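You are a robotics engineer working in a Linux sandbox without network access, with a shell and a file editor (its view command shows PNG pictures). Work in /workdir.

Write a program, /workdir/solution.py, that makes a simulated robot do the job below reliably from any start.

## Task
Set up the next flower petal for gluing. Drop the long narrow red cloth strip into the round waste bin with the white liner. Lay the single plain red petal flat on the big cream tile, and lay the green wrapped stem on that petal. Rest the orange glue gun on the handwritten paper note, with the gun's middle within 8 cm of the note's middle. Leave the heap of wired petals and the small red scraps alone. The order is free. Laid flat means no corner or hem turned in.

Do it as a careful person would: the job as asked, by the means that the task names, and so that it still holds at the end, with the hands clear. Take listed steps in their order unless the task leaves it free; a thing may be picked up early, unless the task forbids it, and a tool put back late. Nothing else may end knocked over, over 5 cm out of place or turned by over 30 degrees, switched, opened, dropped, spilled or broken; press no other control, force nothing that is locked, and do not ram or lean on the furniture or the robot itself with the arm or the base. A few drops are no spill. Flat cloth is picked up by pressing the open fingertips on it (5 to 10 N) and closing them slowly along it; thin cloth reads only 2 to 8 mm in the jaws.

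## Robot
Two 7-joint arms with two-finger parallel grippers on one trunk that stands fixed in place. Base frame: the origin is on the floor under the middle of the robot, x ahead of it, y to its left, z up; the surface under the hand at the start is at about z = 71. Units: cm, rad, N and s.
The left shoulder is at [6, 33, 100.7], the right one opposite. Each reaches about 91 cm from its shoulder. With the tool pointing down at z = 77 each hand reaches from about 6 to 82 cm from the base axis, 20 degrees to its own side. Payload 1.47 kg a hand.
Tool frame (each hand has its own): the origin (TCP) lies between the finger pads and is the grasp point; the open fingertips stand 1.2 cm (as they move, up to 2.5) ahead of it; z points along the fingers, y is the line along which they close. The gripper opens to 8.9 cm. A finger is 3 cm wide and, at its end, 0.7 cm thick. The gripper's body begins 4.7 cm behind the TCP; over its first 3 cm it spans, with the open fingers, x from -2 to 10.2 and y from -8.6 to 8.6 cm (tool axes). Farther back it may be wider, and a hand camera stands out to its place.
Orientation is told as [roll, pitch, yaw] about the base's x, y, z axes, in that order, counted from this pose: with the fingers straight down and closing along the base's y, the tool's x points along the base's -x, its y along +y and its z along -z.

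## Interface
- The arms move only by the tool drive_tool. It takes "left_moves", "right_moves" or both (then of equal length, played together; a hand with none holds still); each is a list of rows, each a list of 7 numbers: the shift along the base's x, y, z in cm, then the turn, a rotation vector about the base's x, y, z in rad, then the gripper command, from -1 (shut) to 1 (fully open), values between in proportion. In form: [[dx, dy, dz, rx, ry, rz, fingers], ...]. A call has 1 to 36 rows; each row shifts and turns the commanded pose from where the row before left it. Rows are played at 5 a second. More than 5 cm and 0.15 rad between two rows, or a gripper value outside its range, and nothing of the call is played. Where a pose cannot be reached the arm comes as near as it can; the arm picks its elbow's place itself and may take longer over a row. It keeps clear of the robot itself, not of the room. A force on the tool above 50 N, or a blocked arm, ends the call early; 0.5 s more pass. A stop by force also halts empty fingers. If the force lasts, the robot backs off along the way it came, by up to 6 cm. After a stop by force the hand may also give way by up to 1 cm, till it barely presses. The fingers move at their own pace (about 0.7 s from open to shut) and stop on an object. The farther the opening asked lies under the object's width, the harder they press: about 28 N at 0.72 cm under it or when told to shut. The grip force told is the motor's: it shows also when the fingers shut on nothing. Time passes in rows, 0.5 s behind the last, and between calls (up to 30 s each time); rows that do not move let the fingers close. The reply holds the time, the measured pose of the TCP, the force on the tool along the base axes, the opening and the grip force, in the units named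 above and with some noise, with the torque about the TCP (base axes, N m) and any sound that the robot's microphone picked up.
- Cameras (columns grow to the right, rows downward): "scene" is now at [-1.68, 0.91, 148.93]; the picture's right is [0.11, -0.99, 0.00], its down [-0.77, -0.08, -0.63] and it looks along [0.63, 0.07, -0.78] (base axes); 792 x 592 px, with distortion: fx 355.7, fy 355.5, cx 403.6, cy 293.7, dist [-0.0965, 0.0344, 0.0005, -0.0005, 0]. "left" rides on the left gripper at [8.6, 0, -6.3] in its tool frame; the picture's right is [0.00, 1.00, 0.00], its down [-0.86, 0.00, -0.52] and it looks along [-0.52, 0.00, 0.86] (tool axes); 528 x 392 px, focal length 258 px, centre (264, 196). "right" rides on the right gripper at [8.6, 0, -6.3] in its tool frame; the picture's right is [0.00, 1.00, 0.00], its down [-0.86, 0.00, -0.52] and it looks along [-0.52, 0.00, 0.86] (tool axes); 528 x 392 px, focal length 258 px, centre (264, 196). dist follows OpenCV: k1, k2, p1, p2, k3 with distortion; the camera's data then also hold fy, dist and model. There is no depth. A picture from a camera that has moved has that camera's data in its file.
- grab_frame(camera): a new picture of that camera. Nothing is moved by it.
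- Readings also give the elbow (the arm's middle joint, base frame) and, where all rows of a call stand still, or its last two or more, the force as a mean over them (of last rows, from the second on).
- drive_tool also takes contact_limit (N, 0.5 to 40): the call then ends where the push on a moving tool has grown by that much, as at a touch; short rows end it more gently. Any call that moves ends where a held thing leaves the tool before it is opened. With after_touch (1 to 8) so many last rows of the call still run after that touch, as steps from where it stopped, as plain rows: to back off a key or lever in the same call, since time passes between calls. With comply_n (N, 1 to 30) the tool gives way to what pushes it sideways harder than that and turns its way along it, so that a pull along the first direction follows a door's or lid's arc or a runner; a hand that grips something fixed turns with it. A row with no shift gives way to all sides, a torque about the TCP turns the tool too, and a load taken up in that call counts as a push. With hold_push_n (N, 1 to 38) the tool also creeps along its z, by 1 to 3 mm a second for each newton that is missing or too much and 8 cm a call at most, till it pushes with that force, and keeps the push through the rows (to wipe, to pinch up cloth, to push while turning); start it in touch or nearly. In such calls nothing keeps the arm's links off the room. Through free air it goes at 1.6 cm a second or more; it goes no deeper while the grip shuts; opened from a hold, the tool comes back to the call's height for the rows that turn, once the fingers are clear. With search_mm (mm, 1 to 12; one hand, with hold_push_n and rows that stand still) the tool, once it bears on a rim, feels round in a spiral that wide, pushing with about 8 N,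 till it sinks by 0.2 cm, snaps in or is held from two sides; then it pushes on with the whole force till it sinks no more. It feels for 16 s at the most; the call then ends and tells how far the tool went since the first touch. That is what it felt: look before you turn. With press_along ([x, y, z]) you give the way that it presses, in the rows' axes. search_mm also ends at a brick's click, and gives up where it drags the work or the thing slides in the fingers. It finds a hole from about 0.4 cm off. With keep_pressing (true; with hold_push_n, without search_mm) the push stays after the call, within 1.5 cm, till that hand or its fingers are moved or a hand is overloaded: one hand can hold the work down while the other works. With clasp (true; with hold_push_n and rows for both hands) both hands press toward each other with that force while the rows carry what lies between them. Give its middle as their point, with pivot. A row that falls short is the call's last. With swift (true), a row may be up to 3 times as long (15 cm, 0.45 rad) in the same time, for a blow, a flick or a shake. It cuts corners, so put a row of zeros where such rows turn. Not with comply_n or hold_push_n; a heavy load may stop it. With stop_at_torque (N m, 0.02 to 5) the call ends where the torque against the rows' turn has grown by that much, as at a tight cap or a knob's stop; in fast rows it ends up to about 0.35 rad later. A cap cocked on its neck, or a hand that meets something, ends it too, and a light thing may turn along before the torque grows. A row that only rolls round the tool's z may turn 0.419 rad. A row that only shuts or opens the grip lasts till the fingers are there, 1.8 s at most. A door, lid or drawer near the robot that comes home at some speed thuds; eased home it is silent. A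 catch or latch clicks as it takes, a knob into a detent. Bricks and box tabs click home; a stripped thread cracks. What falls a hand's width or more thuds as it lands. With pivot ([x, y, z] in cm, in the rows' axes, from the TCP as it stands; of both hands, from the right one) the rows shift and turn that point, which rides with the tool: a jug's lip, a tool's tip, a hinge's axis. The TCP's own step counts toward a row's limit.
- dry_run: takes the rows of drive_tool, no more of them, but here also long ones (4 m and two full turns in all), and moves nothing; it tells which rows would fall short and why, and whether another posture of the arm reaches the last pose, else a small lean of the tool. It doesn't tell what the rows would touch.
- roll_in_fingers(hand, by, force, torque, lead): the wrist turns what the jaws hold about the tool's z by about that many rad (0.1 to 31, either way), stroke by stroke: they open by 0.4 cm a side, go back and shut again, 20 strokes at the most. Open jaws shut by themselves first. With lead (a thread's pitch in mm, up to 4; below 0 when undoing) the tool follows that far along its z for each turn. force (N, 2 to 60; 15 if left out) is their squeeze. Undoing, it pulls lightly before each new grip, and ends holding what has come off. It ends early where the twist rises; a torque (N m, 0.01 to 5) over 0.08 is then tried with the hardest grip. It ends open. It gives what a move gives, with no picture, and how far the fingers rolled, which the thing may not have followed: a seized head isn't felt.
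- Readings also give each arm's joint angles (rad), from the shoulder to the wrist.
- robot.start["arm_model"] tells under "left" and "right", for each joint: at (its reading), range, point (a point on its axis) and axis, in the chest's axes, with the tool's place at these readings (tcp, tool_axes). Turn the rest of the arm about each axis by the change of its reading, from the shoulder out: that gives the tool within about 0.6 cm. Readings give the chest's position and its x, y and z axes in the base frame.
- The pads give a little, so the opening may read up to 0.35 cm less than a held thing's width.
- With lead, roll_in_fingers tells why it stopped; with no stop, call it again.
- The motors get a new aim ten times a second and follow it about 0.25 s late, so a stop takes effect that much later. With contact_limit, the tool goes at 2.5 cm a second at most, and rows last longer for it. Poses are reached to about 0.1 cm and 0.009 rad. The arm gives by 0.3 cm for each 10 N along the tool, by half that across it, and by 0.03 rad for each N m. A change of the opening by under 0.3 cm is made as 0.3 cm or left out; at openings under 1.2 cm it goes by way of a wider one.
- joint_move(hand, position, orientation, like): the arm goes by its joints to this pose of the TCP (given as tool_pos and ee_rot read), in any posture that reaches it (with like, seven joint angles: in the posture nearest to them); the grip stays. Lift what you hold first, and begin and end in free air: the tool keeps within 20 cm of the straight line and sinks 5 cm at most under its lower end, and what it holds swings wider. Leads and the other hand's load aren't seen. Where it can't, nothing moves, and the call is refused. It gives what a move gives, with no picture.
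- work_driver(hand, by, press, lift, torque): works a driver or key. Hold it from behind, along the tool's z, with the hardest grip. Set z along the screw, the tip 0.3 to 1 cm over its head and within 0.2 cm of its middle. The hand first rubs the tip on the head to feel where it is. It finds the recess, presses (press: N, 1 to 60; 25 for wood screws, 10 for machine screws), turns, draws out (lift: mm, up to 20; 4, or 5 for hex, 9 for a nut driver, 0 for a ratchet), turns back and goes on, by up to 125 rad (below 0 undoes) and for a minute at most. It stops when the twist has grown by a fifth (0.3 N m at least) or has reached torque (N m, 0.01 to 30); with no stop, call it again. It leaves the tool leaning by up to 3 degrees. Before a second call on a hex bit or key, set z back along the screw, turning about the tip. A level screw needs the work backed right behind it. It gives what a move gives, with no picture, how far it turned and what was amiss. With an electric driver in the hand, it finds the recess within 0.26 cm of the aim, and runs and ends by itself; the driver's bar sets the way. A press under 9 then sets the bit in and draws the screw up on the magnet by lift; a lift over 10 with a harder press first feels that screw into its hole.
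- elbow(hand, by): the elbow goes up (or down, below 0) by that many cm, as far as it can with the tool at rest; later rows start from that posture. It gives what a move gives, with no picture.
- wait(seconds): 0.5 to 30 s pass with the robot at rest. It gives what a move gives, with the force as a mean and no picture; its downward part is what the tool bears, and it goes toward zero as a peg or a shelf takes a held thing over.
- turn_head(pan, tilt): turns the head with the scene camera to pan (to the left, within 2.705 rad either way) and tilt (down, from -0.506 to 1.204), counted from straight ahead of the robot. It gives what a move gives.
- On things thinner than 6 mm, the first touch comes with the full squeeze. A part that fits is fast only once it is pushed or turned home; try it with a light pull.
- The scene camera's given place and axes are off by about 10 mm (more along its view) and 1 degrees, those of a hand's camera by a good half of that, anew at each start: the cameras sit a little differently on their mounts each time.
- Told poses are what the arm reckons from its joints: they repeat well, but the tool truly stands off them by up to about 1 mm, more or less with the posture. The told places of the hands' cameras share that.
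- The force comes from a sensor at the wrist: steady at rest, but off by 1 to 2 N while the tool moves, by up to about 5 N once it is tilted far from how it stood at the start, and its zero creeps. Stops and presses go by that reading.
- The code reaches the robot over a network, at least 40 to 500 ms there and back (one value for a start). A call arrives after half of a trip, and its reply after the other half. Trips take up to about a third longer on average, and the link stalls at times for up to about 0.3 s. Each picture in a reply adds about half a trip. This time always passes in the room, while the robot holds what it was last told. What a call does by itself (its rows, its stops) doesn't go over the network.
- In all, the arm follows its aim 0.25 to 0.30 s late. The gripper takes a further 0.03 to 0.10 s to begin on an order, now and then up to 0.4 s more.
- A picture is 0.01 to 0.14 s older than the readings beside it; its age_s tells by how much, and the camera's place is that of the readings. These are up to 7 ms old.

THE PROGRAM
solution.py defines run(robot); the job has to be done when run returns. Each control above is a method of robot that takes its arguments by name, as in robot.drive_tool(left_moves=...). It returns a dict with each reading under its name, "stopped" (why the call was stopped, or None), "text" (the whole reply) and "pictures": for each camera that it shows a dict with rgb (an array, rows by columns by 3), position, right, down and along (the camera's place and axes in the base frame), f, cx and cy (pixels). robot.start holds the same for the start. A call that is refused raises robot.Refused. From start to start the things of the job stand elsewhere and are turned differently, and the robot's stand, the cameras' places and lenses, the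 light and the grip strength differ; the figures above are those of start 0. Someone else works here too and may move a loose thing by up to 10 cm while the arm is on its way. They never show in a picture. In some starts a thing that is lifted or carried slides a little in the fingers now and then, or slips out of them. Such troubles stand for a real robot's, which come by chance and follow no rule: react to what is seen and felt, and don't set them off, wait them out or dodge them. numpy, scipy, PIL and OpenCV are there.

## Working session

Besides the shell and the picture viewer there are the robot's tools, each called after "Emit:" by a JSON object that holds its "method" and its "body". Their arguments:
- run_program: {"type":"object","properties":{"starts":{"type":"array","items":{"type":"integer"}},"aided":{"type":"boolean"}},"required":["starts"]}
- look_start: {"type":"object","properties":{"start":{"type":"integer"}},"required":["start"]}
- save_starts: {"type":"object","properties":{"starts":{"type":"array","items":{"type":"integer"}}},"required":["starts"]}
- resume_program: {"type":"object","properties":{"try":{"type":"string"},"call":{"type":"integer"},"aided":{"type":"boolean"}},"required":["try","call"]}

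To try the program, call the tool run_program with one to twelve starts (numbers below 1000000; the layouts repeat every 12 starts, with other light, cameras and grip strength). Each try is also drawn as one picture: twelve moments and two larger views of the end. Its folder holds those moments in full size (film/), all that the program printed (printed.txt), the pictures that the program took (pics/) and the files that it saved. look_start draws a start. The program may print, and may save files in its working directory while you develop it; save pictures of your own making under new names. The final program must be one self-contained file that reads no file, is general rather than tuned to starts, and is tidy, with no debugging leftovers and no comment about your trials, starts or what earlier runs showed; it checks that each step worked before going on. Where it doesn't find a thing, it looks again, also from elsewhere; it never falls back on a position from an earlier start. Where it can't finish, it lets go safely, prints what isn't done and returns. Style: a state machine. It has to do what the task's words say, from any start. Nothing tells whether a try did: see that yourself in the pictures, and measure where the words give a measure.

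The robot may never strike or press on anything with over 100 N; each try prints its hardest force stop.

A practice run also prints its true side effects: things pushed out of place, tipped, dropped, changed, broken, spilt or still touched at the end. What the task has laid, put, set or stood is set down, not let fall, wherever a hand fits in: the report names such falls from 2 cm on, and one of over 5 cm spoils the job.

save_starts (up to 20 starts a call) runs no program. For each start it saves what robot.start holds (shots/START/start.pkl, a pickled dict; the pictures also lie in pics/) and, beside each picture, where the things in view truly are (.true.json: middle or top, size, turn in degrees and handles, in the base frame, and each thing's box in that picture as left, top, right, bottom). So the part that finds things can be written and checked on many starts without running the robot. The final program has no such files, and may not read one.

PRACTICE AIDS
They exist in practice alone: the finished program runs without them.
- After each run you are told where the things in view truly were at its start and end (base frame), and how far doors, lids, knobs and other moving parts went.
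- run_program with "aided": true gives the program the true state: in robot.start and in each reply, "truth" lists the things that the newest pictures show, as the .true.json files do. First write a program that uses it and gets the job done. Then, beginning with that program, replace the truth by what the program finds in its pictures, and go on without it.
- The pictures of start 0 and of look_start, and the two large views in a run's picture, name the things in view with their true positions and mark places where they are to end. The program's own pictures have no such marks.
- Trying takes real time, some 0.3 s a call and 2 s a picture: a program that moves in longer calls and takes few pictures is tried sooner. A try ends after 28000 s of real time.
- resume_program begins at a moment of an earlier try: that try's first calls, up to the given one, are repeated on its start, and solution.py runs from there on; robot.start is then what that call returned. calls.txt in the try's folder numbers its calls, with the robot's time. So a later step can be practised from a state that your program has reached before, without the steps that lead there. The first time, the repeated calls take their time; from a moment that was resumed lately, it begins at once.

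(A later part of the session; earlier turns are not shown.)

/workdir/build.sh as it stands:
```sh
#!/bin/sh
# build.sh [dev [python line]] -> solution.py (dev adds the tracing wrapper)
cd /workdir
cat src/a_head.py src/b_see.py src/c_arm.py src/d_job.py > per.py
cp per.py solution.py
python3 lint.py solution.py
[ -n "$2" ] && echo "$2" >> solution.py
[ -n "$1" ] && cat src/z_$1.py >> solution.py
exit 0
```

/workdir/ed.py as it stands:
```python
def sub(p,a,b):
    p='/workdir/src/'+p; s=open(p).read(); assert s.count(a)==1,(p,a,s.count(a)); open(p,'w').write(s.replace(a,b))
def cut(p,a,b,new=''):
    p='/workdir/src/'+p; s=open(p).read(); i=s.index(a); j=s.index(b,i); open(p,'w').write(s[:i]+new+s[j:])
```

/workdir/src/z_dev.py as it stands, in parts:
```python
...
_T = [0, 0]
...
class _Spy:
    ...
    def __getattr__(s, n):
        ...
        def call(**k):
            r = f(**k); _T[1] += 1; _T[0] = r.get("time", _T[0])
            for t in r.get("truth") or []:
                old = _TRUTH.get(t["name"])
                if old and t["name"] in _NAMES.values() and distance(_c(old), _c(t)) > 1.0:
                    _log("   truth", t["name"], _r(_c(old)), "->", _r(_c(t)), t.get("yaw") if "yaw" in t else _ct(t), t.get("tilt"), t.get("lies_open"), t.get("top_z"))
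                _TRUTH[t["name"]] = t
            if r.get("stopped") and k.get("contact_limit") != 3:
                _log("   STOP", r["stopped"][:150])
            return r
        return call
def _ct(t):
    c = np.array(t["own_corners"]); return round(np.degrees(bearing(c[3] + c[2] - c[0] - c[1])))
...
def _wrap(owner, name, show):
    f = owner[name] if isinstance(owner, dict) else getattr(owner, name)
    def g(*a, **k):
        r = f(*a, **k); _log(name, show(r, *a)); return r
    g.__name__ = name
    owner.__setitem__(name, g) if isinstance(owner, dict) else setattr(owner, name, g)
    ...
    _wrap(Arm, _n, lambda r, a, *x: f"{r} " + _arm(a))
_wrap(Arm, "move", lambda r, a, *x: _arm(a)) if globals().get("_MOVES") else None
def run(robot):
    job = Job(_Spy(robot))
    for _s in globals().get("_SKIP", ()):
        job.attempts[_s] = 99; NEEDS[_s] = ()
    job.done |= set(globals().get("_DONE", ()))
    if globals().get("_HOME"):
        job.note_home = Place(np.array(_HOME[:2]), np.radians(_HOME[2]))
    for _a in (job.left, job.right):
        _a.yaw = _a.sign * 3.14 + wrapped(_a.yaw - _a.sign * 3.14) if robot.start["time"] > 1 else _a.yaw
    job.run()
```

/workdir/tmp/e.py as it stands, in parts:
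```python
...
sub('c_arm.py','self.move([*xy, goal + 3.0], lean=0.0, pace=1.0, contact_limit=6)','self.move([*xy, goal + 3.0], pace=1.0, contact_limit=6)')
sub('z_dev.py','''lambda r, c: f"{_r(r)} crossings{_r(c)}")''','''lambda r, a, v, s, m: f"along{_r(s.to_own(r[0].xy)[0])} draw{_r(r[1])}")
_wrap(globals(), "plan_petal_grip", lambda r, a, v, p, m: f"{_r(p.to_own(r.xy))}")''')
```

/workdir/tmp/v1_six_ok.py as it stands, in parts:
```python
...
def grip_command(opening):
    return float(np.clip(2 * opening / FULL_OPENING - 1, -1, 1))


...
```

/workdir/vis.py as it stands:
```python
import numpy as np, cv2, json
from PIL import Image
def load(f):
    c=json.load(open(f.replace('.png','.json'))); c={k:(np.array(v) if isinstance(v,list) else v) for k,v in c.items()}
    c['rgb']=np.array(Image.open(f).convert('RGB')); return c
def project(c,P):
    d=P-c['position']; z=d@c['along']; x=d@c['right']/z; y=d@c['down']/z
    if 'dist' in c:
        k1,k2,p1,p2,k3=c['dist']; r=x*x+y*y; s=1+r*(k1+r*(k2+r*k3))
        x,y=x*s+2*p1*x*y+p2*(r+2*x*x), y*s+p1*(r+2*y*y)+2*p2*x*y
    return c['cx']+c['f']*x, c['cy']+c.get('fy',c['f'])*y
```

View /workdir/tmp/m.png

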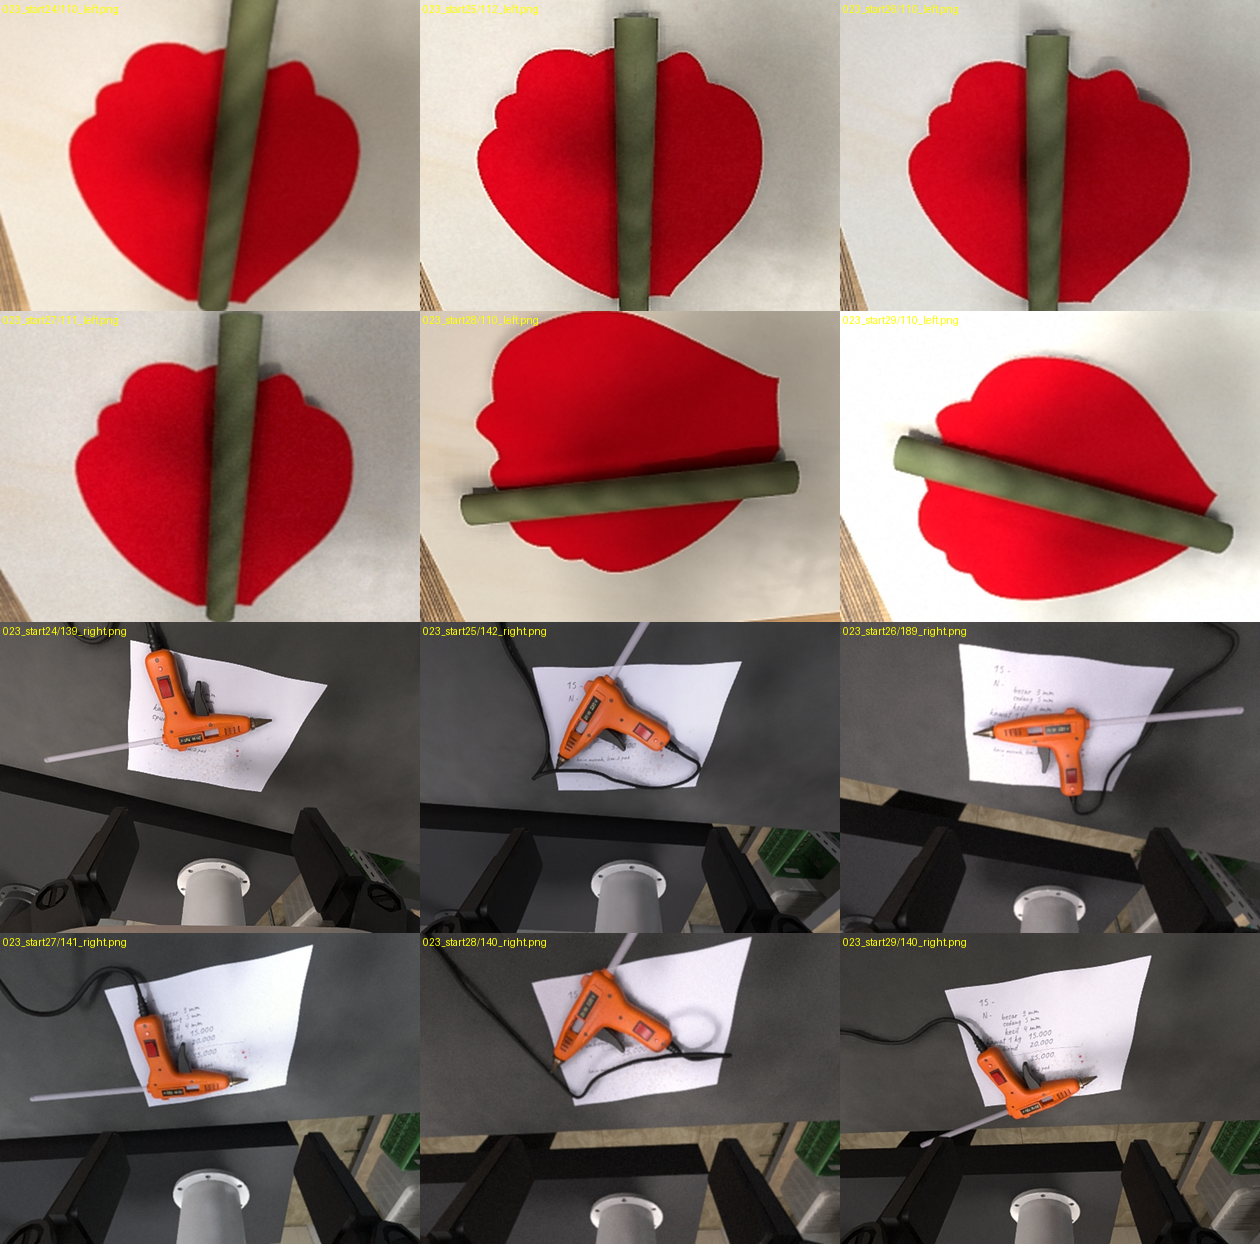

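```bash
cd /workdir; cat runs/*/printed.txt | grep Setback | sed 's/[0-9.]\+ cm//' | cut -c1-130 | sort | uniq -c | sort -rn; grep -h STOP runs/*/log.txt | cut -c12-120 | sort | uniq -c; ls shots | wc -l; ls shots | tr '\n' ' '; cat t_per.py | head -40; python3 t3.py 2>&1 | tail -1; cat t3.py
```

```text
     18 Setback in check_petal: the petal is not wholly on the tile
     12 Setback in check_gun: the note has been dragged out of place
     10 Setback in check_gun: the gun is not near the note's middle
      8 Setback in take_gun: the fingers came down on something
      7 Setback in check_gun: the note is not where it was
      6 Setback in take_petal: the tile is not where it was
      6 Setback in take_gun: the gun is not where it was
      5 Setback in take_strip: the strip is not where it was
      5 Setback in take_petal: the petal has moved
      2 Setback in take_petal: the petal is not where it was
      2 Setback in take_petal: the petal is not in the fingers
      2 Setback in check_petal: the petal is not where it was
      1 Setback in take_stem: the stem is not in the fingers
      1 Setback in return_note: the right hand did not arrive (stopped in row 3 (right hand): the held thing left the tool; the commanded 
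      1 Setback in lay_petal: the left hand did not arrive (stopped in row 8 (left hand): the held thing left the tool; the commanded pose
      1 Setback in check_strip: the strip is not seen to lie in the bin
      1 Setback in check_stem: the petal does not lie flat
      1 Setback in check_petal: the petal does not lie flat
      1 <run_path>.Setback: the left hand did not arrive (out of reach)
      1     raise Setback(f"the {self.side} hand did not arrive ({stopped or 'out of reach'})")
      1     STOP stopped in row 3 (right hand): the held thing left the tool; the commanded pose is now the measured 
      1     STOP stopped in row 8 (left hand): the held thing left the tool; the commanded pose is now the measured o
20
0 1 10 11 12 13 14 15 16 17 18 19 2 3 4 5 6 7 8 9 import glob,json,time,sys
from per import *
from vis import load
def truth(s):
    T={}
    for c in ['scene','left','right']:
        for t in json.load(open(f'shots/{s%12}/pics/000_{c}.true.json'))['things']: T.setdefault(t['name'],t)
    return T
def err(p,t,per=360):
    if p is None: return '     NONE       '
    e=p.xy-np.array(t.get('centre',t.get('top')))[:2]
    a=(np.degrees(p.turn)-t.get('yaw',0)+per/2)%per-per/2
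    return f'{e[0]:4.1f},{e[1]:4.1f},{a:3.0f} {p.match:.2f}'
if __name__=='__main__':
  fs=[(int(d.split('start')[1]),sorted(glob.glob(d+'/pics/*scene.png'))[1]) for d in sorted(glob.glob('runs/00[457]_start*'))]
  fs+=[(s,f'shots/{s}/pics/000_scene.png') for s in (4,5,10,11,12,13,16,17,18)]
  print('gun | stem | tile | bin | note | petal | strip')
  for s,f in fs:
    t0=time.time(); T=truth(s); v=TopView(load(f),*BENCH_CORNERS,72,4); st=find_whole_strip(v)
    print(f'{s:2d}','|'.join([err(find_gun(v),T['hot glue gun']),err(find_stem(v),T['wrapped flower stem'],180),err(find_tile(v),T['work tile'],90),err(find_bin(v),T['waste bin'],1),err(find_note(v),T['handwritten note'],180),err(find_petal(v),T['plain petal'])]),st and (round(st.area),round(st.length),round(float(st.width),1)),round(time.time()-t0,1))
ValueError: need at least one array to concatenate
import sys,glob
from per import *
from vis import load
from PIL import Image
# t3.py z file... : top views + masks of hand pictures (no finger mask)
ims=[]
for f in sys.argv[2:]:
    c=load(f); z=float(sys.argv[1]); m=(c['position']+c['along']*(c['position'][2]-z)/-c['along'][2]*0.8)[:2]
    v=TopView(c,m-20,m+20,z,8); a=np.clip(v.rgb,0,255).astype('u1')*v.seen[...,None]; m=np.zeros_like(a)
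    m[v.coloured]=(60,60,160); m[v.pale]=(255,255,255); m[v.red]=(255,0,0); m[v.orange]=(255,160,0); m[v.green]=(0,200,0); m[v.cord()]=(255,0,255)
    o=lambda x: np.ascontiguousarray(x.transpose(1,0,2)[::-1,::-1][:320,:320])
    ims.append(np.vstack([o(a),o(m)]))
Image.fromarray(np.hstack(ims)).save('tmp/m.png')
```

```bash
cd /workdir; python3 - <<'E'
from ed import sub
sub('z_dev.py','''            r = f(**k); _T[1] += 1;''','''            r = _maybe_slip(f, k) if n == "drive_tool" else f(**k); _T[1] += 1;''')
sub('z_dev.py','''def _ct(t):''','''_LOAD = {}
_SLIP_AT = {}
def _maybe_slip(f, k):
    arm, name = _LOAD.get("arm"), _LOAD.get("name")
    key = arm and f"{arm.side}_moves"
    if arm is None or arm.taken_at is None or key not in k or "hold_push_n" in k or name not in _SLIP_AT:
        return f(**k)
    for i, row in enumerate(k[key]):
        _SLIP_AT[name] -= np.linalg.norm(row[:3])
        if _SLIP_AT[name] < 0:
            del _SLIP_AT[name]
            f(**{**k, key: k[key][:i + 1]})
            f(**{key: [[0] * 6 + [grip_command(arm.gap + 1.6)]] * 4})
            r = dict(f(**{key: [[0] * 6 + [-1]] * 3})); r["stopped"] = f"emulated slip of {name} at {r[arm.side + '_tool_pos']}"
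            return r
    return f(**k)
def _ct(t):''')
sub('z_dev.py','''_wrap(Arm, "move"''','''_wrap(Arm, "check_load", lambda r, a, name: _LOAD.update(arm=a, name=name) or "") if globals().get("_SLIPS") else None
_wrap(Arm, "move"''')
sub('z_dev.py','''    job.done |=''','''    _rng = np.random.default_rng(int(robot.start["pictures"]["scene"]["rgb"].sum()) + globals().get("_SEED", 0))
    _SLIP_AT.update({n: _rng.uniform(*span) for n, span in globals().get("_SLIPS", {}).items()})
    job.done |=''')
E
./build.sh dev '_SLIPS={"strip":(8,55),"petal":(6,48),"stem":(8,40),"gun":(4,14)}'; cat lg.sh
```

```text
unused local contour in __init__
unused globals []
unused methods []
long lines []
#!/bin/sh
# lg.sh run-glob [grep-pattern] : compact log
for d in /workdir/runs/$1; do echo "== $d"; grep "${2:-STOP\|plan_\|aim_twice\|fault\|changed_share 0.[1-9]\|changed_share 0.0[4-9]\|truth h\|truth wr\|pinch}" $d/log.txt | sed 's/ None//g; s/wrapped flower //; s/hot glue //; s/handwritten //; s/   truth/ T/; s/, /,/g; s/^\[ *\([0-9]*\) *[0-9.]*\]/\1/' | cut -c1-150; done
```

Emit:
{"method": "run_program", "body": {"starts": [1,3,4,6], "aided": true}}

```text
start 1: the program ran to its end; ended at 474 s after 198 calls; force stops 0; side effects: none; picture: runs/024_start1/film.png
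truly, at the start (base frame, cm): cloth strip middle [69.1, 13.2, 72.9], its own corners [[77.2, 16.2, 72.9], [60.6, 11.8, 72.8], [61.0, 10.4, 72.7], [77.6, 14.7, 72.8]], 100% lying open; waste bin middle [61.2, -29.2, 61.8], turned -90.0 degrees; plain petal middle [30.9, 30.0, 71.2], its own corners [[24.2, 34.7, 71.0], [21.7, 27.0, 71.0], [35.8, 23.3, 71.0], [38.0, 34.8, 71.0]], 100% lying open; work tile top [73.8, 22.0, 72.7], turned -90.0 degrees; wrapped flower stem middle [27.6, 11.8, 72.0], turned -63.0 degrees; hot glue gun middle [33.3, -18.0, 72.3], turned 149.0 degrees; handwritten note middle [31.2, -30.4, 71.0], its own corners [[22.2, -21.3, 71.0], [25.0, -40.2, 71.0], [40.3, -40.6, 71.0], [37.4, -19.6, 71.0]], 100% lying open; glue gun switch middle [36.4, -21.2, 73.7], turned to 12.0 degrees (shut -12.0, open 12.0); glue stick in the gun middle [47.6, -21.4, 72.5], slid to -0.0 (shut 0.0, open 9.0); glue gun trigger middle [35.1, -17.6, 72.4], turned to -0.0 degrees (shut 0.0, open 22.0); glue gun cord middle [54.0, -9.4, 73.1]; cloth offcut middle [62.9, -15.9, 72.1], its own corners [[61.1, -16.7, 72.0], [64.6, -16.2, 72.0], [64.7, -15.1, 72.0], [61.2, -15.5, 72.0]], 100% lying open; cloth offcut middle [62.2, -9.2, 72.1], its own corners [[61.1, -10.8, 72.0], [63.4, -9.2, 72.1], [63.3, -7.7, 72.0], [61.0, -9.3, 72.0]], 100% lying open; cloth offcut middle [62.5, -7.1, 72.1], its own corners [[61.0, -7.9, 72.0], [63.8, -7.5, 72.1], [63.9, -6.2, 72.0], [61.1, -6.7, 72.0]], 100% lying open; cloth offcut middle [64.3, -12.4, 72.1], its own corners [[63.6, -13.3, 72.0], [65.9, -12.5, 72.1], [65.0, -11.5, 72.1], [62.8, -12.4, 72.0]], 100% lying open; cloth offcut middle [64.3, -10.1, 72.1], its own corners [[63.1, -10.4, 72.1], [65.6, -11.5, 72.2], [65.5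, -9.9, 72.2], [63.0, -8.7, 72.0]], 100% lying open
truly, at the end (base frame, cm): cloth strip middle [59.7, -30.8, 53.8], its own corners [[53.8, -27.5, 57.6], [67.4, -31.2, 52.8], [67.4, -32.6, 53.2], [53.7, -28.8, 58.4]], 83% lying open; waste bin middle [61.2, -29.2, 61.8], turned -90.0 degrees; plain petal middle [67.8, 25.6, 73.2], its own corners [[61.4, 30.7, 72.7], [58.5, 23.2, 72.8], [72.4, 18.8, 74.0], [75.2, 29.9, 73.5]], 100% lying open; work tile top [73.8, 22.0, 72.7], turned -90.0 degrees; wrapped flower stem middle [67.6, 24.6, 73.8], turned -4.0 degrees; hot glue gun middle [31.4, -28.7, 72.3], turned 143.0 degrees; handwritten note middle [31.2, -30.5, 71.0], its own corners [[22.3, -21.3, 71.0], [25.0, -40.2, 71.0], [40.3, -40.7, 71.0], [37.5, -19.7, 71.0]], 100% lying open; glue gun switch middle [34.1, -32.2, 73.7], turned to 12.0 degrees (shut -12.0, open 12.0); glue stick in the gun middle [45.2, -33.6, 72.4], slid to 0.0 (shut 0.0, open 9.0); glue gun trigger middle [33.2, -28.5, 72.4], turned to -0.0 degrees (shut 0.0, open 22.0); stem wire middle [59.0, 45.6, 72.1], turned -7.0 degrees; stem wire middle [58.9, 45.9, 72.1], turned -7.0 degrees; stem wire middle [60.0, 44.1, 72.1], turned -5.0 degrees; stem wire middle [60.3, 43.2, 72.1], turned -4.0 degrees; stem wire middle [59.2, 46.2, 72.1], turned -7.0 degrees; stem wire middle [60.3, 43.8, 72.1], turned -5.0 degrees
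truly, parts that move: glue gun switch turns from -12 (shut) to 12 (open) degrees: 12 at the start, 12 to 12 on the way, 12 at the end; glue stick in the gun slides from 0 (shut) to 90 (open) mm: -0 at the start, -0 to -0 on the way, 0 at the end; glue gun trigger turns from 0 (shut) to 22 (open) degrees: -0 at the start, -0 to -0 on the way, -0 at the end
Setback in drop_strip: the right hand did not arrive (emulated slip of strip at [49.12, -7.33, 88.03])
Setback in lay_petal: the left hand did not arrive (emulated slip of petal at [59.06, 27.88, 83.61])
Setback in lay_stem: the left hand did not arrive (emulated slip of stem at [53.05, 20.08, 78.04])
Setback in rest_gun: the right hand did not arrive (emulated slip of gun at [35.12, -24.36, 77.28])
Done: drop the strip into the bin
Done: lay the petal flat on the tile
Done: lay the stem on the petal
Done: rest the glue gun on the note

start 3: the program ran to its end; ended at 493 s after 218 calls; force stops 0; side effects: none; picture: runs/024_start3/film.png
truly, at the start (base frame, cm): cloth strip middle [69.1, 8.2, 72.9], its own corners [[77.2, 11.2, 72.9], [60.6, 6.8, 72.8], [61.0, 5.4, 72.7], [77.6, 9.7, 72.8]], 100% lying open; waste bin middle [61.2, -34.2, 61.8], turned -90.0 degrees; plain petal middle [30.9, 25.0, 71.2], its own corners [[24.2, 29.7, 71.0], [21.7, 22.0, 71.0], [35.8, 18.3, 71.0], [38.0, 29.8, 71.0]], 100% lying open; work tile top [73.8, 17.0, 72.7], turned -90.0 degrees; wrapped flower stem middle [24.0, -12.1, 72.0], turned 64.0 degrees; hot glue gun middle [41.2, -6.8, 72.3], turned -109.0 degrees; handwritten note middle [31.0, -35.0, 71.0], its own corners [[22.4, -25.5, 71.0], [24.4, -44.5, 71.0], [39.7, -45.6, 71.0], [37.7, -24.5, 71.0]], 100% lying open; cloth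 offcut middle [62.9, -20.9, 72.1], its own corners [[61.1, -21.7, 72.0], [64.6, -21.2, 72.0], [64.7, -20.1, 72.0], [61.2, -20.5, 72.0]], 100% lying open; glue gun cord middle [65.5, -11.1, 73.9]; cloth offcut middle [64.3, -17.4, 72.1], its own corners [[63.6, -18.3, 72.0], [65.9, -17.5, 72.1], [65.0, -16.5, 72.1], [62.8, -17.4, 72.0]], 100% lying open; cloth offcut middle [62.2, -14.2, 72.1], its own corners [[61.1, -15.8, 72.0], [63.4, -14.2, 72.1], [63.3, -12.7, 72.0], [61.0, -14.3, 72.0]], 100% lying open; cloth offcut middle [64.3, -15.1, 72.1], its own corners [[63.1, -15.4, 72.1], [65.6, -16.5, 72.2], [65.5, -14.9, 72.2], [63.0, -13.7, 72.0]], 100% lying open; cloth offcut middle [66.0, -16.6, 72.1], its own corners [[66.1, -17.9, 72.0], [67.2, -15.6, 72.1], [65.9, -15.3, 72.1], [64.8, -17.6, 72.0]], 100% lying open; cloth offcut middle [65.8, -15.1, 72.2], its own corners [[64.5, -15.7, 72.2], [66.7, -15.7, 72.2], [67.2, -14.5, 72.2], [65.0, -14.5, 72.2]], 100% lying open; cloth offcut middle [62.5, -12.1, 72.1], its own corners [[61.0, -12.9, 72.0], [63.8, -12.5, 72.1], [63.9, -11.2, 72.0], [61.1, -11.7, 72.0]], 100% lying open; cloth offcut middle [65.2, -13.0, 72.1], its own corners [[64.0, -14.3, 72.0], [66.7, -13.0, 72.0], [66.4, -11.7, 72.0], [63.7, -13.0, 72.0]], 100% lying open
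truly, at the end (base frame, cm): cloth strip middle [60.4, -34.5, 52.6], its own corners [[65.4, -28.7, 53.2], [55.0, -35.7, 54.4], [54.1, -35.2, 53.3], [65.8, -29.0, 51.8]], 65% lying open; waste bin middle [61.2, -34.2, 61.8], turned -90.0 degrees; plain petal middle [68.2, 23.4, 73.0], its own corners [[61.8, 28.4, 72.7], [58.9, 20.8, 72.7], [72.8, 16.5, 73.4], [75.5, 27.8, 73.1]], 100% lying open; work tile top [73.8, 17.0, 72.7], turned -90.0 degrees; wrapped flower stem middle [67.5, 22.0, 73.8], turned 176.0 degrees; hot glue gun middle [31.3, -32.9, 72.3], turned -86.0 degrees; handwritten note middle [31.0, -35.0, 71.0], its own corners [[22.4, -25.5, 71.0], [24.5, -44.5, 71.0], [39.7, -45.5, 71.0], [37.7, -24.5, 71.0]], 100% lying open; glue gun switch middle [32.2, -28.5, 73.7], turned to 12.0 degrees (shut -12.0, open 12.0); glue gun trigger middle [30.0, -31.6, 72.4], turned to -0.0 degrees (shut 0.0, open 22.0); stem wire middle [58.9, 40.9, 72.1], turned -7.0 degrees; stem wire middle [59.0, 40.6, 72.1], turned -7.0 degrees; stem wire middle [59.2, 41.2, 72.1], turned -7.0 degrees; stem wire middle [60.0, 39.1, 72.1], turned -5.0 degrees; stem wire middle [60.0, 40.3, 72.1], turned -7.0 degrees; stem wire middle [60.0, 40.0, 72.1], turned -6.0 degrees; stem wire middle [60.3, 38.8, 72.1], turned -5.0 degrees
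truly, parts that move: glue gun switch turns from -12 (shut) to 12 (open) degrees: 12 at the start, 12 to 12 on the way, 12 at the end; glue gun trigger turns from 0 (shut) to 22 (open) degrees: -0 at the start, -0 to -0 on the way, -0 at the end; glue stick in the gun slides from 0 (shut) to 90 (open) mm: 0 at the start, 0 to 0 on the way, 0 at the end
Setback in drop_strip: the right hand did not arrive (emulated slip of strip at [56.14, -3.26, 87.89])
Setback in take_strip: the fingers do not hold the strip alone (gap 0.0 cm)
Setback in lay_petal: the left hand did not arrive (emulated slip of petal at [65.2, 23.84, 83.67])
Setback in lay_stem: the left hand did not arrive (emulated slip of stem at [51.68, 10.36, 78.0])
Setback in rest_gun: the right hand did not arrive (emulated slip of gun at [44.95, -4.37, 77.27])
Done: drop the strip into the bin
Done: lay the petal flat on the tile
Done: lay the stem on the petal
Done: rest the glue gun on the note

start 4: the program ran to its end; ended at 768 s after 325 calls; force stops 0; side effects: none; picture: runs/024_start4/film.png
truly, at the start (base frame, cm): cloth strip middle [74.1, 8.2, 72.9], its own corners [[82.2, 11.2, 72.9], [65.6, 6.8, 72.8], [66.0, 5.4, 72.7], [82.6, 9.7, 72.8]], 100% lying open; waste bin middle [66.2, -34.2, 61.8], turned -90.0 degrees; plain petal middle [35.9, 25.0, 71.2], its own corners [[29.2, 29.7, 71.0], [26.7, 22.0, 71.0], [40.8, 18.3, 71.0], [43.0, 29.8, 71.0]], 100% lying open; work tile top [78.8, 17.0, 72.7], turned -90.0 degrees; wrapped flower stem middle [29.0, 5.9, 72.0], turned -129.0 degrees; hot glue gun middle [34.2, -20.3, 72.3], turned 130.0 degrees; handwritten note middle [36.0, -35.0, 71.0], its own corners [[27.4, -25.5, 71.0], [29.5, -44.6, 71.0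], [44.8, -45.6, 71.0], [42.7, -24.5, 71.0]], 100% lying open; glue gun switch middle [36.1, -24.4, 73.7], turned to 12.0 degrees (shut -12.0, open 12.0); glue gun trigger middle [36.0, -20.5, 72.4], turned to -0.0 degrees (shut 0.0, open 22.0); glue stick in the gun middle [46.6, -28.2, 72.4], slid to 0.0 (shut 0.0, open 9.0); glue gun cord middle [58.1, -12.6, 73.8]; cloth offcut middle [67.2, -14.2, 72.1], its own corners [[66.1, -15.8, 72.0], [68.4, -14.2, 72.1], [68.3, -12.7, 72.0], [66.0, -14.3, 72.0]], 100% lying open; cloth offcut middle [67.9, -20.9, 72.1], its own corners [[66.1, -21.7, 72.0], [69.6, -21.2, 72.0], [69.7, -20.1, 72.0], [66.2, -20.5, 72.0]], 100% lying open; cloth offcut middle [67.5, -12.1, 72.1], its own corners [[66.0, -12.9, 72.0], [68.8, -12.5, 72.1], [68.9, -11.2, 72.0], [66.1, -11.7, 72.0]], 100% lying open; cloth offcut middle [69.3, -17.4, 72.1], its own corners [[68.6, -18.3, 72.0], [70.9, -17.5, 72.1], [70.0, -16.5, 72.1], [67.8, -17.4, 72.0]], 100% lying open; cloth offcut middle [69.3, -15.1, 72.1], its own corners [[68.1, -15.4, 72.1], [70.6, -16.5, 72.2], [70.5, -14.9, 72.2], [68.0, -13.7, 72.0]], 100% lying open
truly, at the end (base frame, cm): cloth strip middle [65.5, -33.5, 53.4], its own corners [[61.1, -28.9, 57.9], [70.2, -40.0, 52.6], [69.2, -40.4, 51.9], [60.0, -29.9, 57.4]], 77% lying open; waste bin middle [66.2, -34.2, 61.8], turned -90.0 degrees; plain petal middle [71.1, 24.5, 73.0], its own corners [[63.3, 22.4, 72.7], [67.5, 15.5, 72.7], [79.3, 24.2, 73.7], [72.0, 33.0, 73.1]], 100% lying open; work tile top [78.8, 17.0, 72.7], turned -90.0 degrees; wrapped flower stem middle [70.7, 22.9, 73.8], turned 50.0 degrees; hot glue gun middle [35.3, -32.3, 72.3], turned 94.0 degrees; handwritten note middle [35.0, -34.7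, 71.0], its own corners [[28.4, -23.8, 71.0], [26.8, -42.9, 71.0], [41.6, -46.7, 71.0], [43.5, -25.6, 71.0]], 100% lying open; glue gun switch middle [34.4, -36.7, 73.7], turned to -12.0 degrees (shut -12.0, open 12.0); glue gun trigger middle [36.6, -33.5, 72.4], turned to -0.0 degrees (shut 0.0, open 22.0); glue stick in the gun middle [40.6, -46.0, 72.4], slid to 0.0 (shut 0.0, open 9.0); stem wire middle [63.9, 40.9, 72.1], turned -7.0 degrees; stem wire middle [64.0, 40.6, 72.1], turned -7.0 degrees; stem wire middle [64.2, 41.2, 72.1], turned -7.0 degrees; glue gun cord middle [61.9, -22.2, 73.6]; stem wire middle [65.0, 39.1, 72.1], turned -5.0 degrees; stem wire middle [65.0, 40.3, 72.1], turned -7.0 degrees
truly, parts that move: glue gun switch turns from -12 (shut) to 12 (open) degrees: 12 at the start, -12 to 12 on the way, -12 at the end; glue gun trigger turns from 0 (shut) to 22 (open) degrees: -0 at the start, -0 to -0 on the way, -0 at the end; glue stick in the gun slides from 0 (shut) to 90 (open) mm: 0 at the start, 0 to 0 on the way, 0 at the end
Setback in drop_strip: the right hand did not arrive (emulated slip of strip at [55.38, -10.87, 88.06])
Setback in take_strip: the right hand did not arrive (stopped in row 3 (right hand): the held thing left the tool; the commanded pose is now the measured one)
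Setback in take_petal: the fingers do not hold the petal alone (gap 0.0 cm)
Setback in lay_petal: the left hand did not arrive (emulated slip of petal at [39.26, 24.89, 82.0])
Setback in lay_stem: the left hand did not arrive (emulated slip of stem at [42.06, 11.89, 78.02])
Setback in lay_stem: the petal has moved
Setback in lay_stem: the petal has moved
Setback in lay_stem: the petal has moved
Setback in rest_gun: the right hand did not arrive (emulated slip of gun at [35.94, -31.41, 77.31])
Done: drop the strip into the bin
Done: lay the petal flat on the tile
Done: lay the stem on the petal
Done: rest the glue gun on the note

start 6: the program ran to its end; ended at 370 s after 177 calls; force stops 0; side effects: none; picture: runs/024_start6/film.png
truly, at the start (base frame, cm): cloth strip middle [79.1, 13.2, 72.9], its own corners [[87.2, 16.2, 72.9], [70.6, 11.8, 72.8], [71.0, 10.4, 72.7], [87.6, 14.7, 72.8]], 100% lying open; waste bin middle [71.2, -29.2, 61.8], turned -90.0 degrees; plain petal middle [40.9, 30.0, 71.2], its own corners [[34.2, 34.7, 71.0], [31.7, 27.0, 71.0], [45.8, 23.3, 71.0], [48.0, 34.8, 71.0]], 100% lying open; work tile top [83.8, 22.0, 72.7], turned -90.0 degrees; wrapped flower stem middle [38.3, 8.8, 72.0], turned -155.0 degrees; hot glue gun middle [45.0, -11.1, 72.3], turned -19.0 degrees; handwritten note middle [41.0, -30.0, 71.0], its own corners [[32.4, -20.5, 71.0], [34.4, -39.5, 71.0], [49.7, -40.6, 71.0], [47.7, -19.5, 71.0]], 100% lying open; glue gun switch middle [41.3, -8.6, 73.7], turned to 12.0 degrees (shut -12.0, open 12.0); glue gun trigger middle [43.4, -11.9, 72.3], turned to -0.0 degrees (shut 0.0, open 22.0); glue stick in the gun middle [30.3, -10.8, 72.3], slid to 0.0 (shut 0.0, open 9.0); stem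 wire middle [70.3, 43.2, 72.1], turned -4.0 degrees; stem wire middle [70.0, 44.1, 72.1], turned -5.0 degrees; stem wire middle [70.3, 43.8, 72.1], turned -5.0 degrees; stem wire middle [69.0, 45.6, 72.1], turned -7.0 degrees; stem wire middle [71.1, 43.5, 72.1], turned -4.0 degrees; stem wire middle [68.9, 45.9, 72.1], turned -7.0 degrees
truly, at the end (base frame, cm): waste bin middle [71.2, -29.2, 61.8], turned -90.0 degrees; plain petal middle [75.3, 32.0, 72.9], its own corners [[71.3, 24.9, 72.7], [79.2, 23.2, 72.7], [81.4, 37.6, 73.4], [69.8, 38.6, 73.1]], 100% lying open; work tile top [83.8, 22.0, 72.7], turned -90.0 degrees; wrapped flower stem middle [73.7, 31.1, 73.8], turned 96.0 degrees; hot glue gun middle [43.5, -29.8, 72.3], turned -8.0 degrees; handwritten note middle [41.1, -29.9, 71.0], its own corners [[32.6, -20.4, 71.0], [34.5, -39.4, 71.0], [49.8, -40.5, 71.0], [47.8, -19.5, 71.0]], 100% lying open; glue gun switch middle [39.4, -28.0, 73.7], turned to 12.0 degrees (shut -12.0, open 12.0); glue gun trigger middle [42.0, -30.8, 72.4], turned to -0.0 degrees (shut 0.0, open 22.0); glue stick in the gun middle [29.0, -32.1, 72.4], slid to 0.0 (shut 0.0, open 9.0); stem wire middle [68.9, 45.9, 72.1], turned -7.0 degrees; stem wire middle [69.0, 45.6, 72.1], turned -7.0 degrees; stem wire middle [69.2, 46.2, 72.1], turned -7.0 degrees; stem wire middle [70.0, 44.1, 72.1], turned -5.0 degrees; stem wire middle [70.3, 43.2, 72.1], turned -4.0 degrees; stem wire middle [70.3, 43.8, 72.1], turned -5.0 degrees; stem wire middle [70.0, 45.0, 72.1], turned -6.0 degrees
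truly, parts that move: glue gun switch turns from -12 (shut) to 12 (open) degrees: 12 at the start, 12 to 12 on the way, 12 at the end; glue gun trigger turns from 0 (shut) to 22 (open) degrees: -0 at the start, -0 to -0 on the way, -0 at the end; glue stick in the gun slides from 0 (shut) to 90 (open) mm: 0 at the start, 0 to 0 on the way, 0 at the end
Setback in drop_strip: the right hand did not arrive (emulated slip of strip at [65.39, 1.92, 87.84])
Setback in lay_stem: the left hand did not arrive (emulated slip of stem at [51.85, 16.56, 78.01])
Setback in rest_gun: the right hand did not arrive (emulated slip of gun at [40.44, -15.09, 77.33])
Done: drop the strip into the bin
Done: lay the petal flat on the tile
Done: lay the stem on the petal
Done: rest the glue gun on the note
```

```bash
cd /workdir; ./lg.sh 024_start4 'STOP\|plan_\|aim_twice\|fault\|changed_share\|truth\|pinch\|grasp\|feel_down' | sed -n 4,200p | cut -c1-140
```

```text
15 feel_down_to True right p[70.2,7.2,75.5] yaw-2.78 lean0.32 gap3.5 gf0.5 F[0.2,-0.1,0.7]
17 pinch right p[70.4,7.2,75.5] yaw-2.79 lean0.33 gap0.15 gf10.6 F[0.4,-1.3,6.8]
18  T cloth strip [74.1,7.7,72.9] -> [71.7,7.0,82.8] -82 0.75 85.7
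19  T cloth strip [71.7,7.0,82.8] -> [55.6,-12.8,72.2] -84 1.0 72.9
19    STOP emulated slip of strip at [55.38,-10.87,88.06]
28 aim_twice bin=[66.1,-34.3] -0 m0.80 err[-0.1,-0.1] shift[0.16,-0.24]
32 changed_share 0.000
34 feel_down_to True right p[51.5,-13.2,73.4] yaw-3.10 lean-0.00 gap3.5 gf0.1 F[-0.1,0.6,-0.1]
36  T cloth strip [56.3,-13.0,72.0] -> [55.2,-15.9,71.9] -111 0.9 72.5
36 pinch right p[51.5,-13.1,73.4] yaw-3.11 lean0.00 gap0.49 gf27.9 F[-1.2,-0.9,8.7]
37  T cloth strip [55.2,-15.9,71.9] -> [54.9,-15.9,73.7] -111 0.88 75.1
37    STOP stopped in row 3 (right hand): the held thing left the tool; the commanded pose is now the measured one
39  T cloth strip [55.0,-15.8,73.7] -> [55.1,-16.0,71.9] -113 0.89 72.6
39 feel_down_to True right p[51.5,-13.1,73.5] yaw-3.11 lean0.00 gap0.49 gf28.3 F[0.0,0.6,-0.3]
51 aim_twice bin=[66.1,-34.3] 0 m0.81 err[-0.1,-0.1] shift[0.16,-0.24]
55 changed_share 0.000
57 feel_down_to True right p[51.3,-13.8,73.4] yaw-3.34 lean-0.01 gap3.57 gf0.1 F[-0.2,0.4,-0.2]
59  T cloth strip [55.9,-15.6,71.9] -> [54.5,-17.2,71.9] -122 0.95 72.4
59 pinch right p[51.4,-13.8,73.5] yaw-3.34 lean0.00 gap0.42 gf28.0 F[0.6,1.0,6.5]
60  T cloth strip [54.5,-17.2,71.9] -> [54.4,-17.0,83.1] -121 0.84 85.0
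61  T cloth strip [54.4,-17.0,83.1] -> [67.9,-36.5,84.6] -108 0.68 86.9
62  T cloth strip [67.9,-36.5,84.6] -> [68.3,-36.9,74.2] -112 0.85 75.7
63  T cloth strip [68.3,-36.9,74.2] -> [65.5,-33.5,53.4] -146 0.77 57.9
71 plan_petal [72.8,22.6] turn60 margin14.0
76 aim_twice petal=[35.9,25.3] 78 m0.56 err[-0.0,0.3] shift[0.51,0.01]
76 plan_petal_grip [3.5,-0.0]
79 changed_share 0.000
81 feel_down_to True left p[36.7,28.6,73.6] yaw4.51 lean0.00 gap2.96 gf0.0 F[0.3,0.2,0.7]
83 pinch left p[36.7,28.7,73.5] yaw4.51 lean0.00 gap0.0 gf22.6 F[-1.2,0.4,7.3]
90 plan_petal [72.4,22.7] turn37 margin14.0
95 aim_twice petal=[35.9,25.2] -6 m0.55 err[-0.2,0.2] shift[0.46,0.22]
95 plan_petal_grip [3.5,0.0]
98 changed_share 0.000
100 feel_down_to True left p[39.4,24.9,73.6] yaw3.04 lean0.01 gap2.96 gf0.0 F[0.0,0.1,0.5]
102 pinch left p[39.4,24.9,73.5] yaw3.04 lean0.01 gap0.49 gf5.7 F[-0.8,0.7,9.1]
103    STOP emulated slip of petal at [39.26,24.89,82.0]
110 plan_petal [72.5,22.5] turn37 margin14.0
115 aim_twice petal=[36.0,25.2] -8 m0.74 err[-0.4,0.1] shift[0.27,0.24]
115 plan_petal_grip [1.5,-2.0]
118 changed_share 0.006
120 feel_down_to True left p[37.2,23.0,73.6] yaw3.00 lean0.01 gap2.96 gf0.1 F[0.6,-0.6,0.7]
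122 pinch left p[37.3,22.9,73.5] yaw3.00 lean0.01 gap0.15 gf27.7 F[1.4,-0.2,5.8]
123  T plain petal [36.7,24.7,71.9] -> [36.4,24.7,80.3] -13 0.76 83.6
124  T plain petal [36.4,24.7,80.3] -> [69.5,23.0,80.5] 31 0.72 83.7
125  T plain petal [69.5,23.0,80.5] -> [73.1,22.8,74.0] 35 0.84 76.9
126 feel_down_to True left p[74.8,21.9,75.2] yaw3.78 lean0.01 gap0.15 gf28.2 F[0.6,-0.3,1.1]
128  T plain petal [73.2,22.8,73.6] -> [72.3,23.8,73.2] 34 1.0 74.2
131 feel_down_to True left p[74.9,21.8,75.2] yaw3.78 lean0.00 gap2.43 gf0.4 F[0.6,-0.5,0.6]
136 feel_down_to True left p[72.5,22.5,75.2] yaw3.78 lean0.00 gap1.29 gf0.0 F[0.4,-0.4,0.5]
142 petal_fault missing[0.0,0.0,0.0] red239 true open 1.0 top 75.4
149 petal_fault missing[0.0,0.0,0.0] red238 true open 1.0 top 75.4
151 plan_stem_grip along0.0 endNone
154 changed_share 0.016
156 feel_down_to False left p[29.8,6.5,74.0] yaw0.91 lean0.00 gap4.07 gf0.0 F[0.4,-0.3,0.0]
157 grasp left p[29.8,6.5,74.0] yaw0.91 lean0.00 gap1.82 gf27.6 F[0.3,-0.3,0.0]
158  T stem [29.2,5.8,72.0] -> [29.1,5.8,76.0] -128.0 5
159  T stem [29.1,5.8,76.0] -> [42.4,11.0,72.0] -74.0 5
159    STOP emulated slip of stem at [42.06,11.89,78.02]
168 petal_fault missing[0.0,0.0,0.0] red239 true open 1.0 top 75.4
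170 plan_stem_grip along3.0 endNone
173 changed_share 0.003
175 feel_down_to False left p[41.8,13.1,74.0] yaw1.86 lean0.00 gap4.07 gf0.0 F[0.4,-0.4,0.2]
176 grasp left p[41.8,13.0,74.0] yaw1.86 lean0.00 gap1.82 gf28.1 F[0.5,-0.4,0.2]
177  T stem [42.4,11.0,72.0] -> [42.4,11.0,76.1] -74.0 4
178  T stem [42.4,11.0,76.1] -> [60.8,18.6,76.1] 4.0 4
179  T stem [60.8,18.6,76.1] -> [70.0,23.4,76.1] 50.0 4
180 changed_share 0.128
181  T stem [70.1,23.4,76.1] -> [53.8,15.3,76.1] -27.0 4
182  T stem [53.8,15.3,76.1] -> [42.4,11.0,76.0] -74.0 4
183  T stem [42.4,11.0,76.0] -> [42.4,11.0,73.3] -74.0 4
184  T stem [42.4,11.0,73.3] -> [42.5,11.0,71.9] -74.0 4
184 feel_down_to True left p[41.8,13.1,73.9] yaw1.86 lean0.00 gap1.82 gf28.0 F[0.3,-0.1,0.0]
194 petal_fault missing[0.0,0.0,0.0] red241 true open 1.0 top 75.2
196 plan_stem_grip along5.5 endNone
199 changed_share 0.001
201 feel_down_to False left p[41.2,15.5,74.1] yaw1.86 lean0.01 gap4.14 gf0.1 F[0.0,-0.3,0.3]
202 grasp left p[41.2,15.6,74.0] yaw1.86 lean0.01 gap1.82 gf28.1 F[0.2,-0.3,0.1]
203  T stem [42.6,11.0,72.0] -> [42.5,11.0,75.9] -73.0 5
204  T stem [42.5,11.0,75.9] -> [62.1,18.6,76.0] 4.0 5
205  T stem [62.1,18.6,76.0] -> [70.1,23.6,76.0] 51.0 5
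206 changed_share 0.127
207  T stem [70.1,23.6,76.0] -> [55.2,15.1,75.9] -26.0 5
208  T stem [55.2,15.1,75.9] -> [42.6,11.0,76.0] -73.0 5
209  T stem [42.6,11.0,76.0] -> [42.6,11.0,73.2] -73.0 5
210  T stem [42.6,11.0,73.2] -> [42.6,10.9,72.0] -73.0 5
210 feel_down_to True left p[41.2,15.4,74.0] yaw1.86 lean0.01 gap1.82 gf28.0 F[0.1,-0.4,0.7]
220 petal_fault missing[0.0,0.0,0.0] red239 true open 1.0 top 75.3
222 plan_stem_grip along3.0 endNone
225 changed_share 0.005
227 feel_down_to False left p[42.0,13.1,74.0] yaw1.86 lean-0.00 gap4.1 gf0.1 F[0.3,-0.1,0.3]
228 grasp left p[42.0,13.1,73.9] yaw1.86 lean-0.00 gap1.82 gf27.4 F[0.1,-0.3,0.2]
229  T stem [42.7,11.0,72.0] -> [42.7,10.9,76.1] -73.0 4
230  T stem [42.7,10.9,76.1] -> [60.9,18.6,76.2] 4.0 4
231  T stem [60.9,18.6,76.2] -> [70.1,23.4,76.2] 50.0 4
232 changed_share 0.131
233  T stem [70.1,23.4,76.2] -> [54.0,15.4,76.2] -27.0 4
234  T stem [54.0,15.4,76.2] -> [42.7,11.0,76.1] -73.0 4
235  T stem [42.7,11.0,76.1] -> [42.7,10.9,73.1] -73.0 5
236 feel_down_to True left p[42.1,13.0,74.1] yaw1.87 lean0.00 gap1.82 gf28.4 F[0.0,-0.5,1.3]
246 petal_fault missing[0.0,0.0,0.0] red239 true open 1.0 top 75.2
248 plan_stem_grip along6.0 endNone
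251 changed_share 0.000
253 feel_down_to False left p[41.3,15.9,74.0] yaw1.87 lean0.01 gap4.1 gf0.0 F[0.2,-0.3,0.2]
254 grasp left p[41.3,15.8,74.0] yaw1.87 lean0.00 gap1.82 gf27.6 F[0.0,-0.6,0.2]
255  T stem [42.9,11.0,72.0] -> [42.9,11.1,76.1] -73.0 4
256  T stem [42.9,11.1,76.1] -> [62.2,18.6,76.1] 4.0 3
257  T stem [62.2,18.6,76.1] -> [69.9,23.6,76.0] 50.0 4
258 changed_share 0.112
259  T stem [69.9,23.6,76.1] -> [70.0,23.5,73.8] 50.0 4
259 feel_down_to True left p[66.6,19.6,75.7] yaw4.01 lean0.01 gap1.82 gf27.5 F[0.2,-0.6,1.0]
264 petal_fault missing[0.0,0.0,0.0] red190 true open 1.0 top 74.1
274 aim_twice gun=[34.5,-20.4] 131 m0.89 err[0.3,-0.1] shift[-0.2,-0.22]
274 plan_gun stray[0.0,0.0] 0 [35.9,-33.1] off[0.0,2.0] swing9 tip[56.6,-44.7]
277 changed_share 0.000
279 feel_down_to False right p[34.9,-25.8,74.0] yaw-2.42 lean-0.01 gap5.59 gf0.0 F[0.1,0.6,-0.9]
280 grasp right p[34.9,-25.7,74.0] yaw-2.42 lean-0.01 gap3.08 gf28.0 F[0.3,0.7,-0.8]
281  T gun [34.3,-20.5,72.3] -> [34.2,-20.5,75.6] 132.0 1
282  T gun [34.2,-20.5,75.6] -> [34.9,-25.9,72.3] 112.0 0
282    STOP emulated slip of gun at [35.94,-31.41,77.31]
283  T gun [34.9,-25.9,72.3] -> [36.9,-23.1,72.3] 85.0 0
283  T note [36.0,-35.0,71.0] -> [35.1,-34.0,71.0] -10 1.0 71.0
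284 feel_down_to True right p[34.8,-25.8,76.6] yaw-2.42 lean-0.00 gap0.34 gf27.5 F[-0.4,0.6,-0.9]
286  T gun [37.0,-23.1,72.3] -> [38.0,-24.3,72.3] 86.0 0
298 aim_twice gun=[38.2,-24.4] 88 m0.91 err[0.2,-0.1] shift[-0.2,-0.27]
298 plan_gun stray[-0.3,1.0] -12 [35.6,-32.2] off[0.0,2.0] swing5 tip[40.8,-55.3]
301 changed_share 0.000
303 feel_down_to False right p[34.7,-28.6,74.0] yaw-3.18 lean0.00 gap5.55 gf0.4 F[0.0,1.0,-0.1]
304 grasp right p[34.8,-28.6,74.0] yaw-3.18 lean-0.00 gap3.12 gf27.9 F[-0.5,2.1,1.5]
305  T gun [37.9,-24.3,72.3] -> [37.9,-24.3,75.5] 88.0 1
306  T gun [37.9,-24.3,75.5] -> [35.3,-32.2,75.5] 93.0 1
307  T gun [35.3,-32.2,75.5] -> [35.3,-32.2,72.7] 93.0 1
308 feel_down_to True right p[32.5,-36.8,74.1] yaw-3.10 lean0.00 gap3.08 gf27.8 F[0.0,0.9,-1.5]
```

```bash
cd /workdir; ls runs/024_start4/pics/*left.png | xargs -n1 basename | tr '\n' ' '; f=($(ls runs/024_start4/pics/*left.png)); python3 t3.py 71 ${f[2]} ${f[3]} ${f[7]}; cp tmp/m.png tmp/m1.png; python3 t3.py 72.7 ${f[13]}; python3 - <<'E'
from PIL import Image
import numpy as np
a=np.array(Image.open('/workdir/tmp/m1.png')); b=np.array(Image.open('/workdir/tmp/m.png')); Image.fromarray(np.hstack([a,b])).save('/workdir/tmp/m.png')
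E
```

```text
000_left.png 095_left.png 098_left.png 101_left.png 105_left.png 117_left.png 119_left.png 123_left.png 126_left.png 142_left.png 144_left.png 148_left.png 151_left.png 179_left.png 184_left.png 186_left.png 188_left.png 191_left.png 207_left.png 209_left.png 211_left.png 214_left.png 222_left.png 235_left.png 237_left.png 239_left.png 242_left.png 250_left.png 263_left.png 265_left.png 267_left.png 270_left.png 278_left.png 291_left.png 293_left.png 295_left.png 298_left.png 306_left.png 312_left.png 
```

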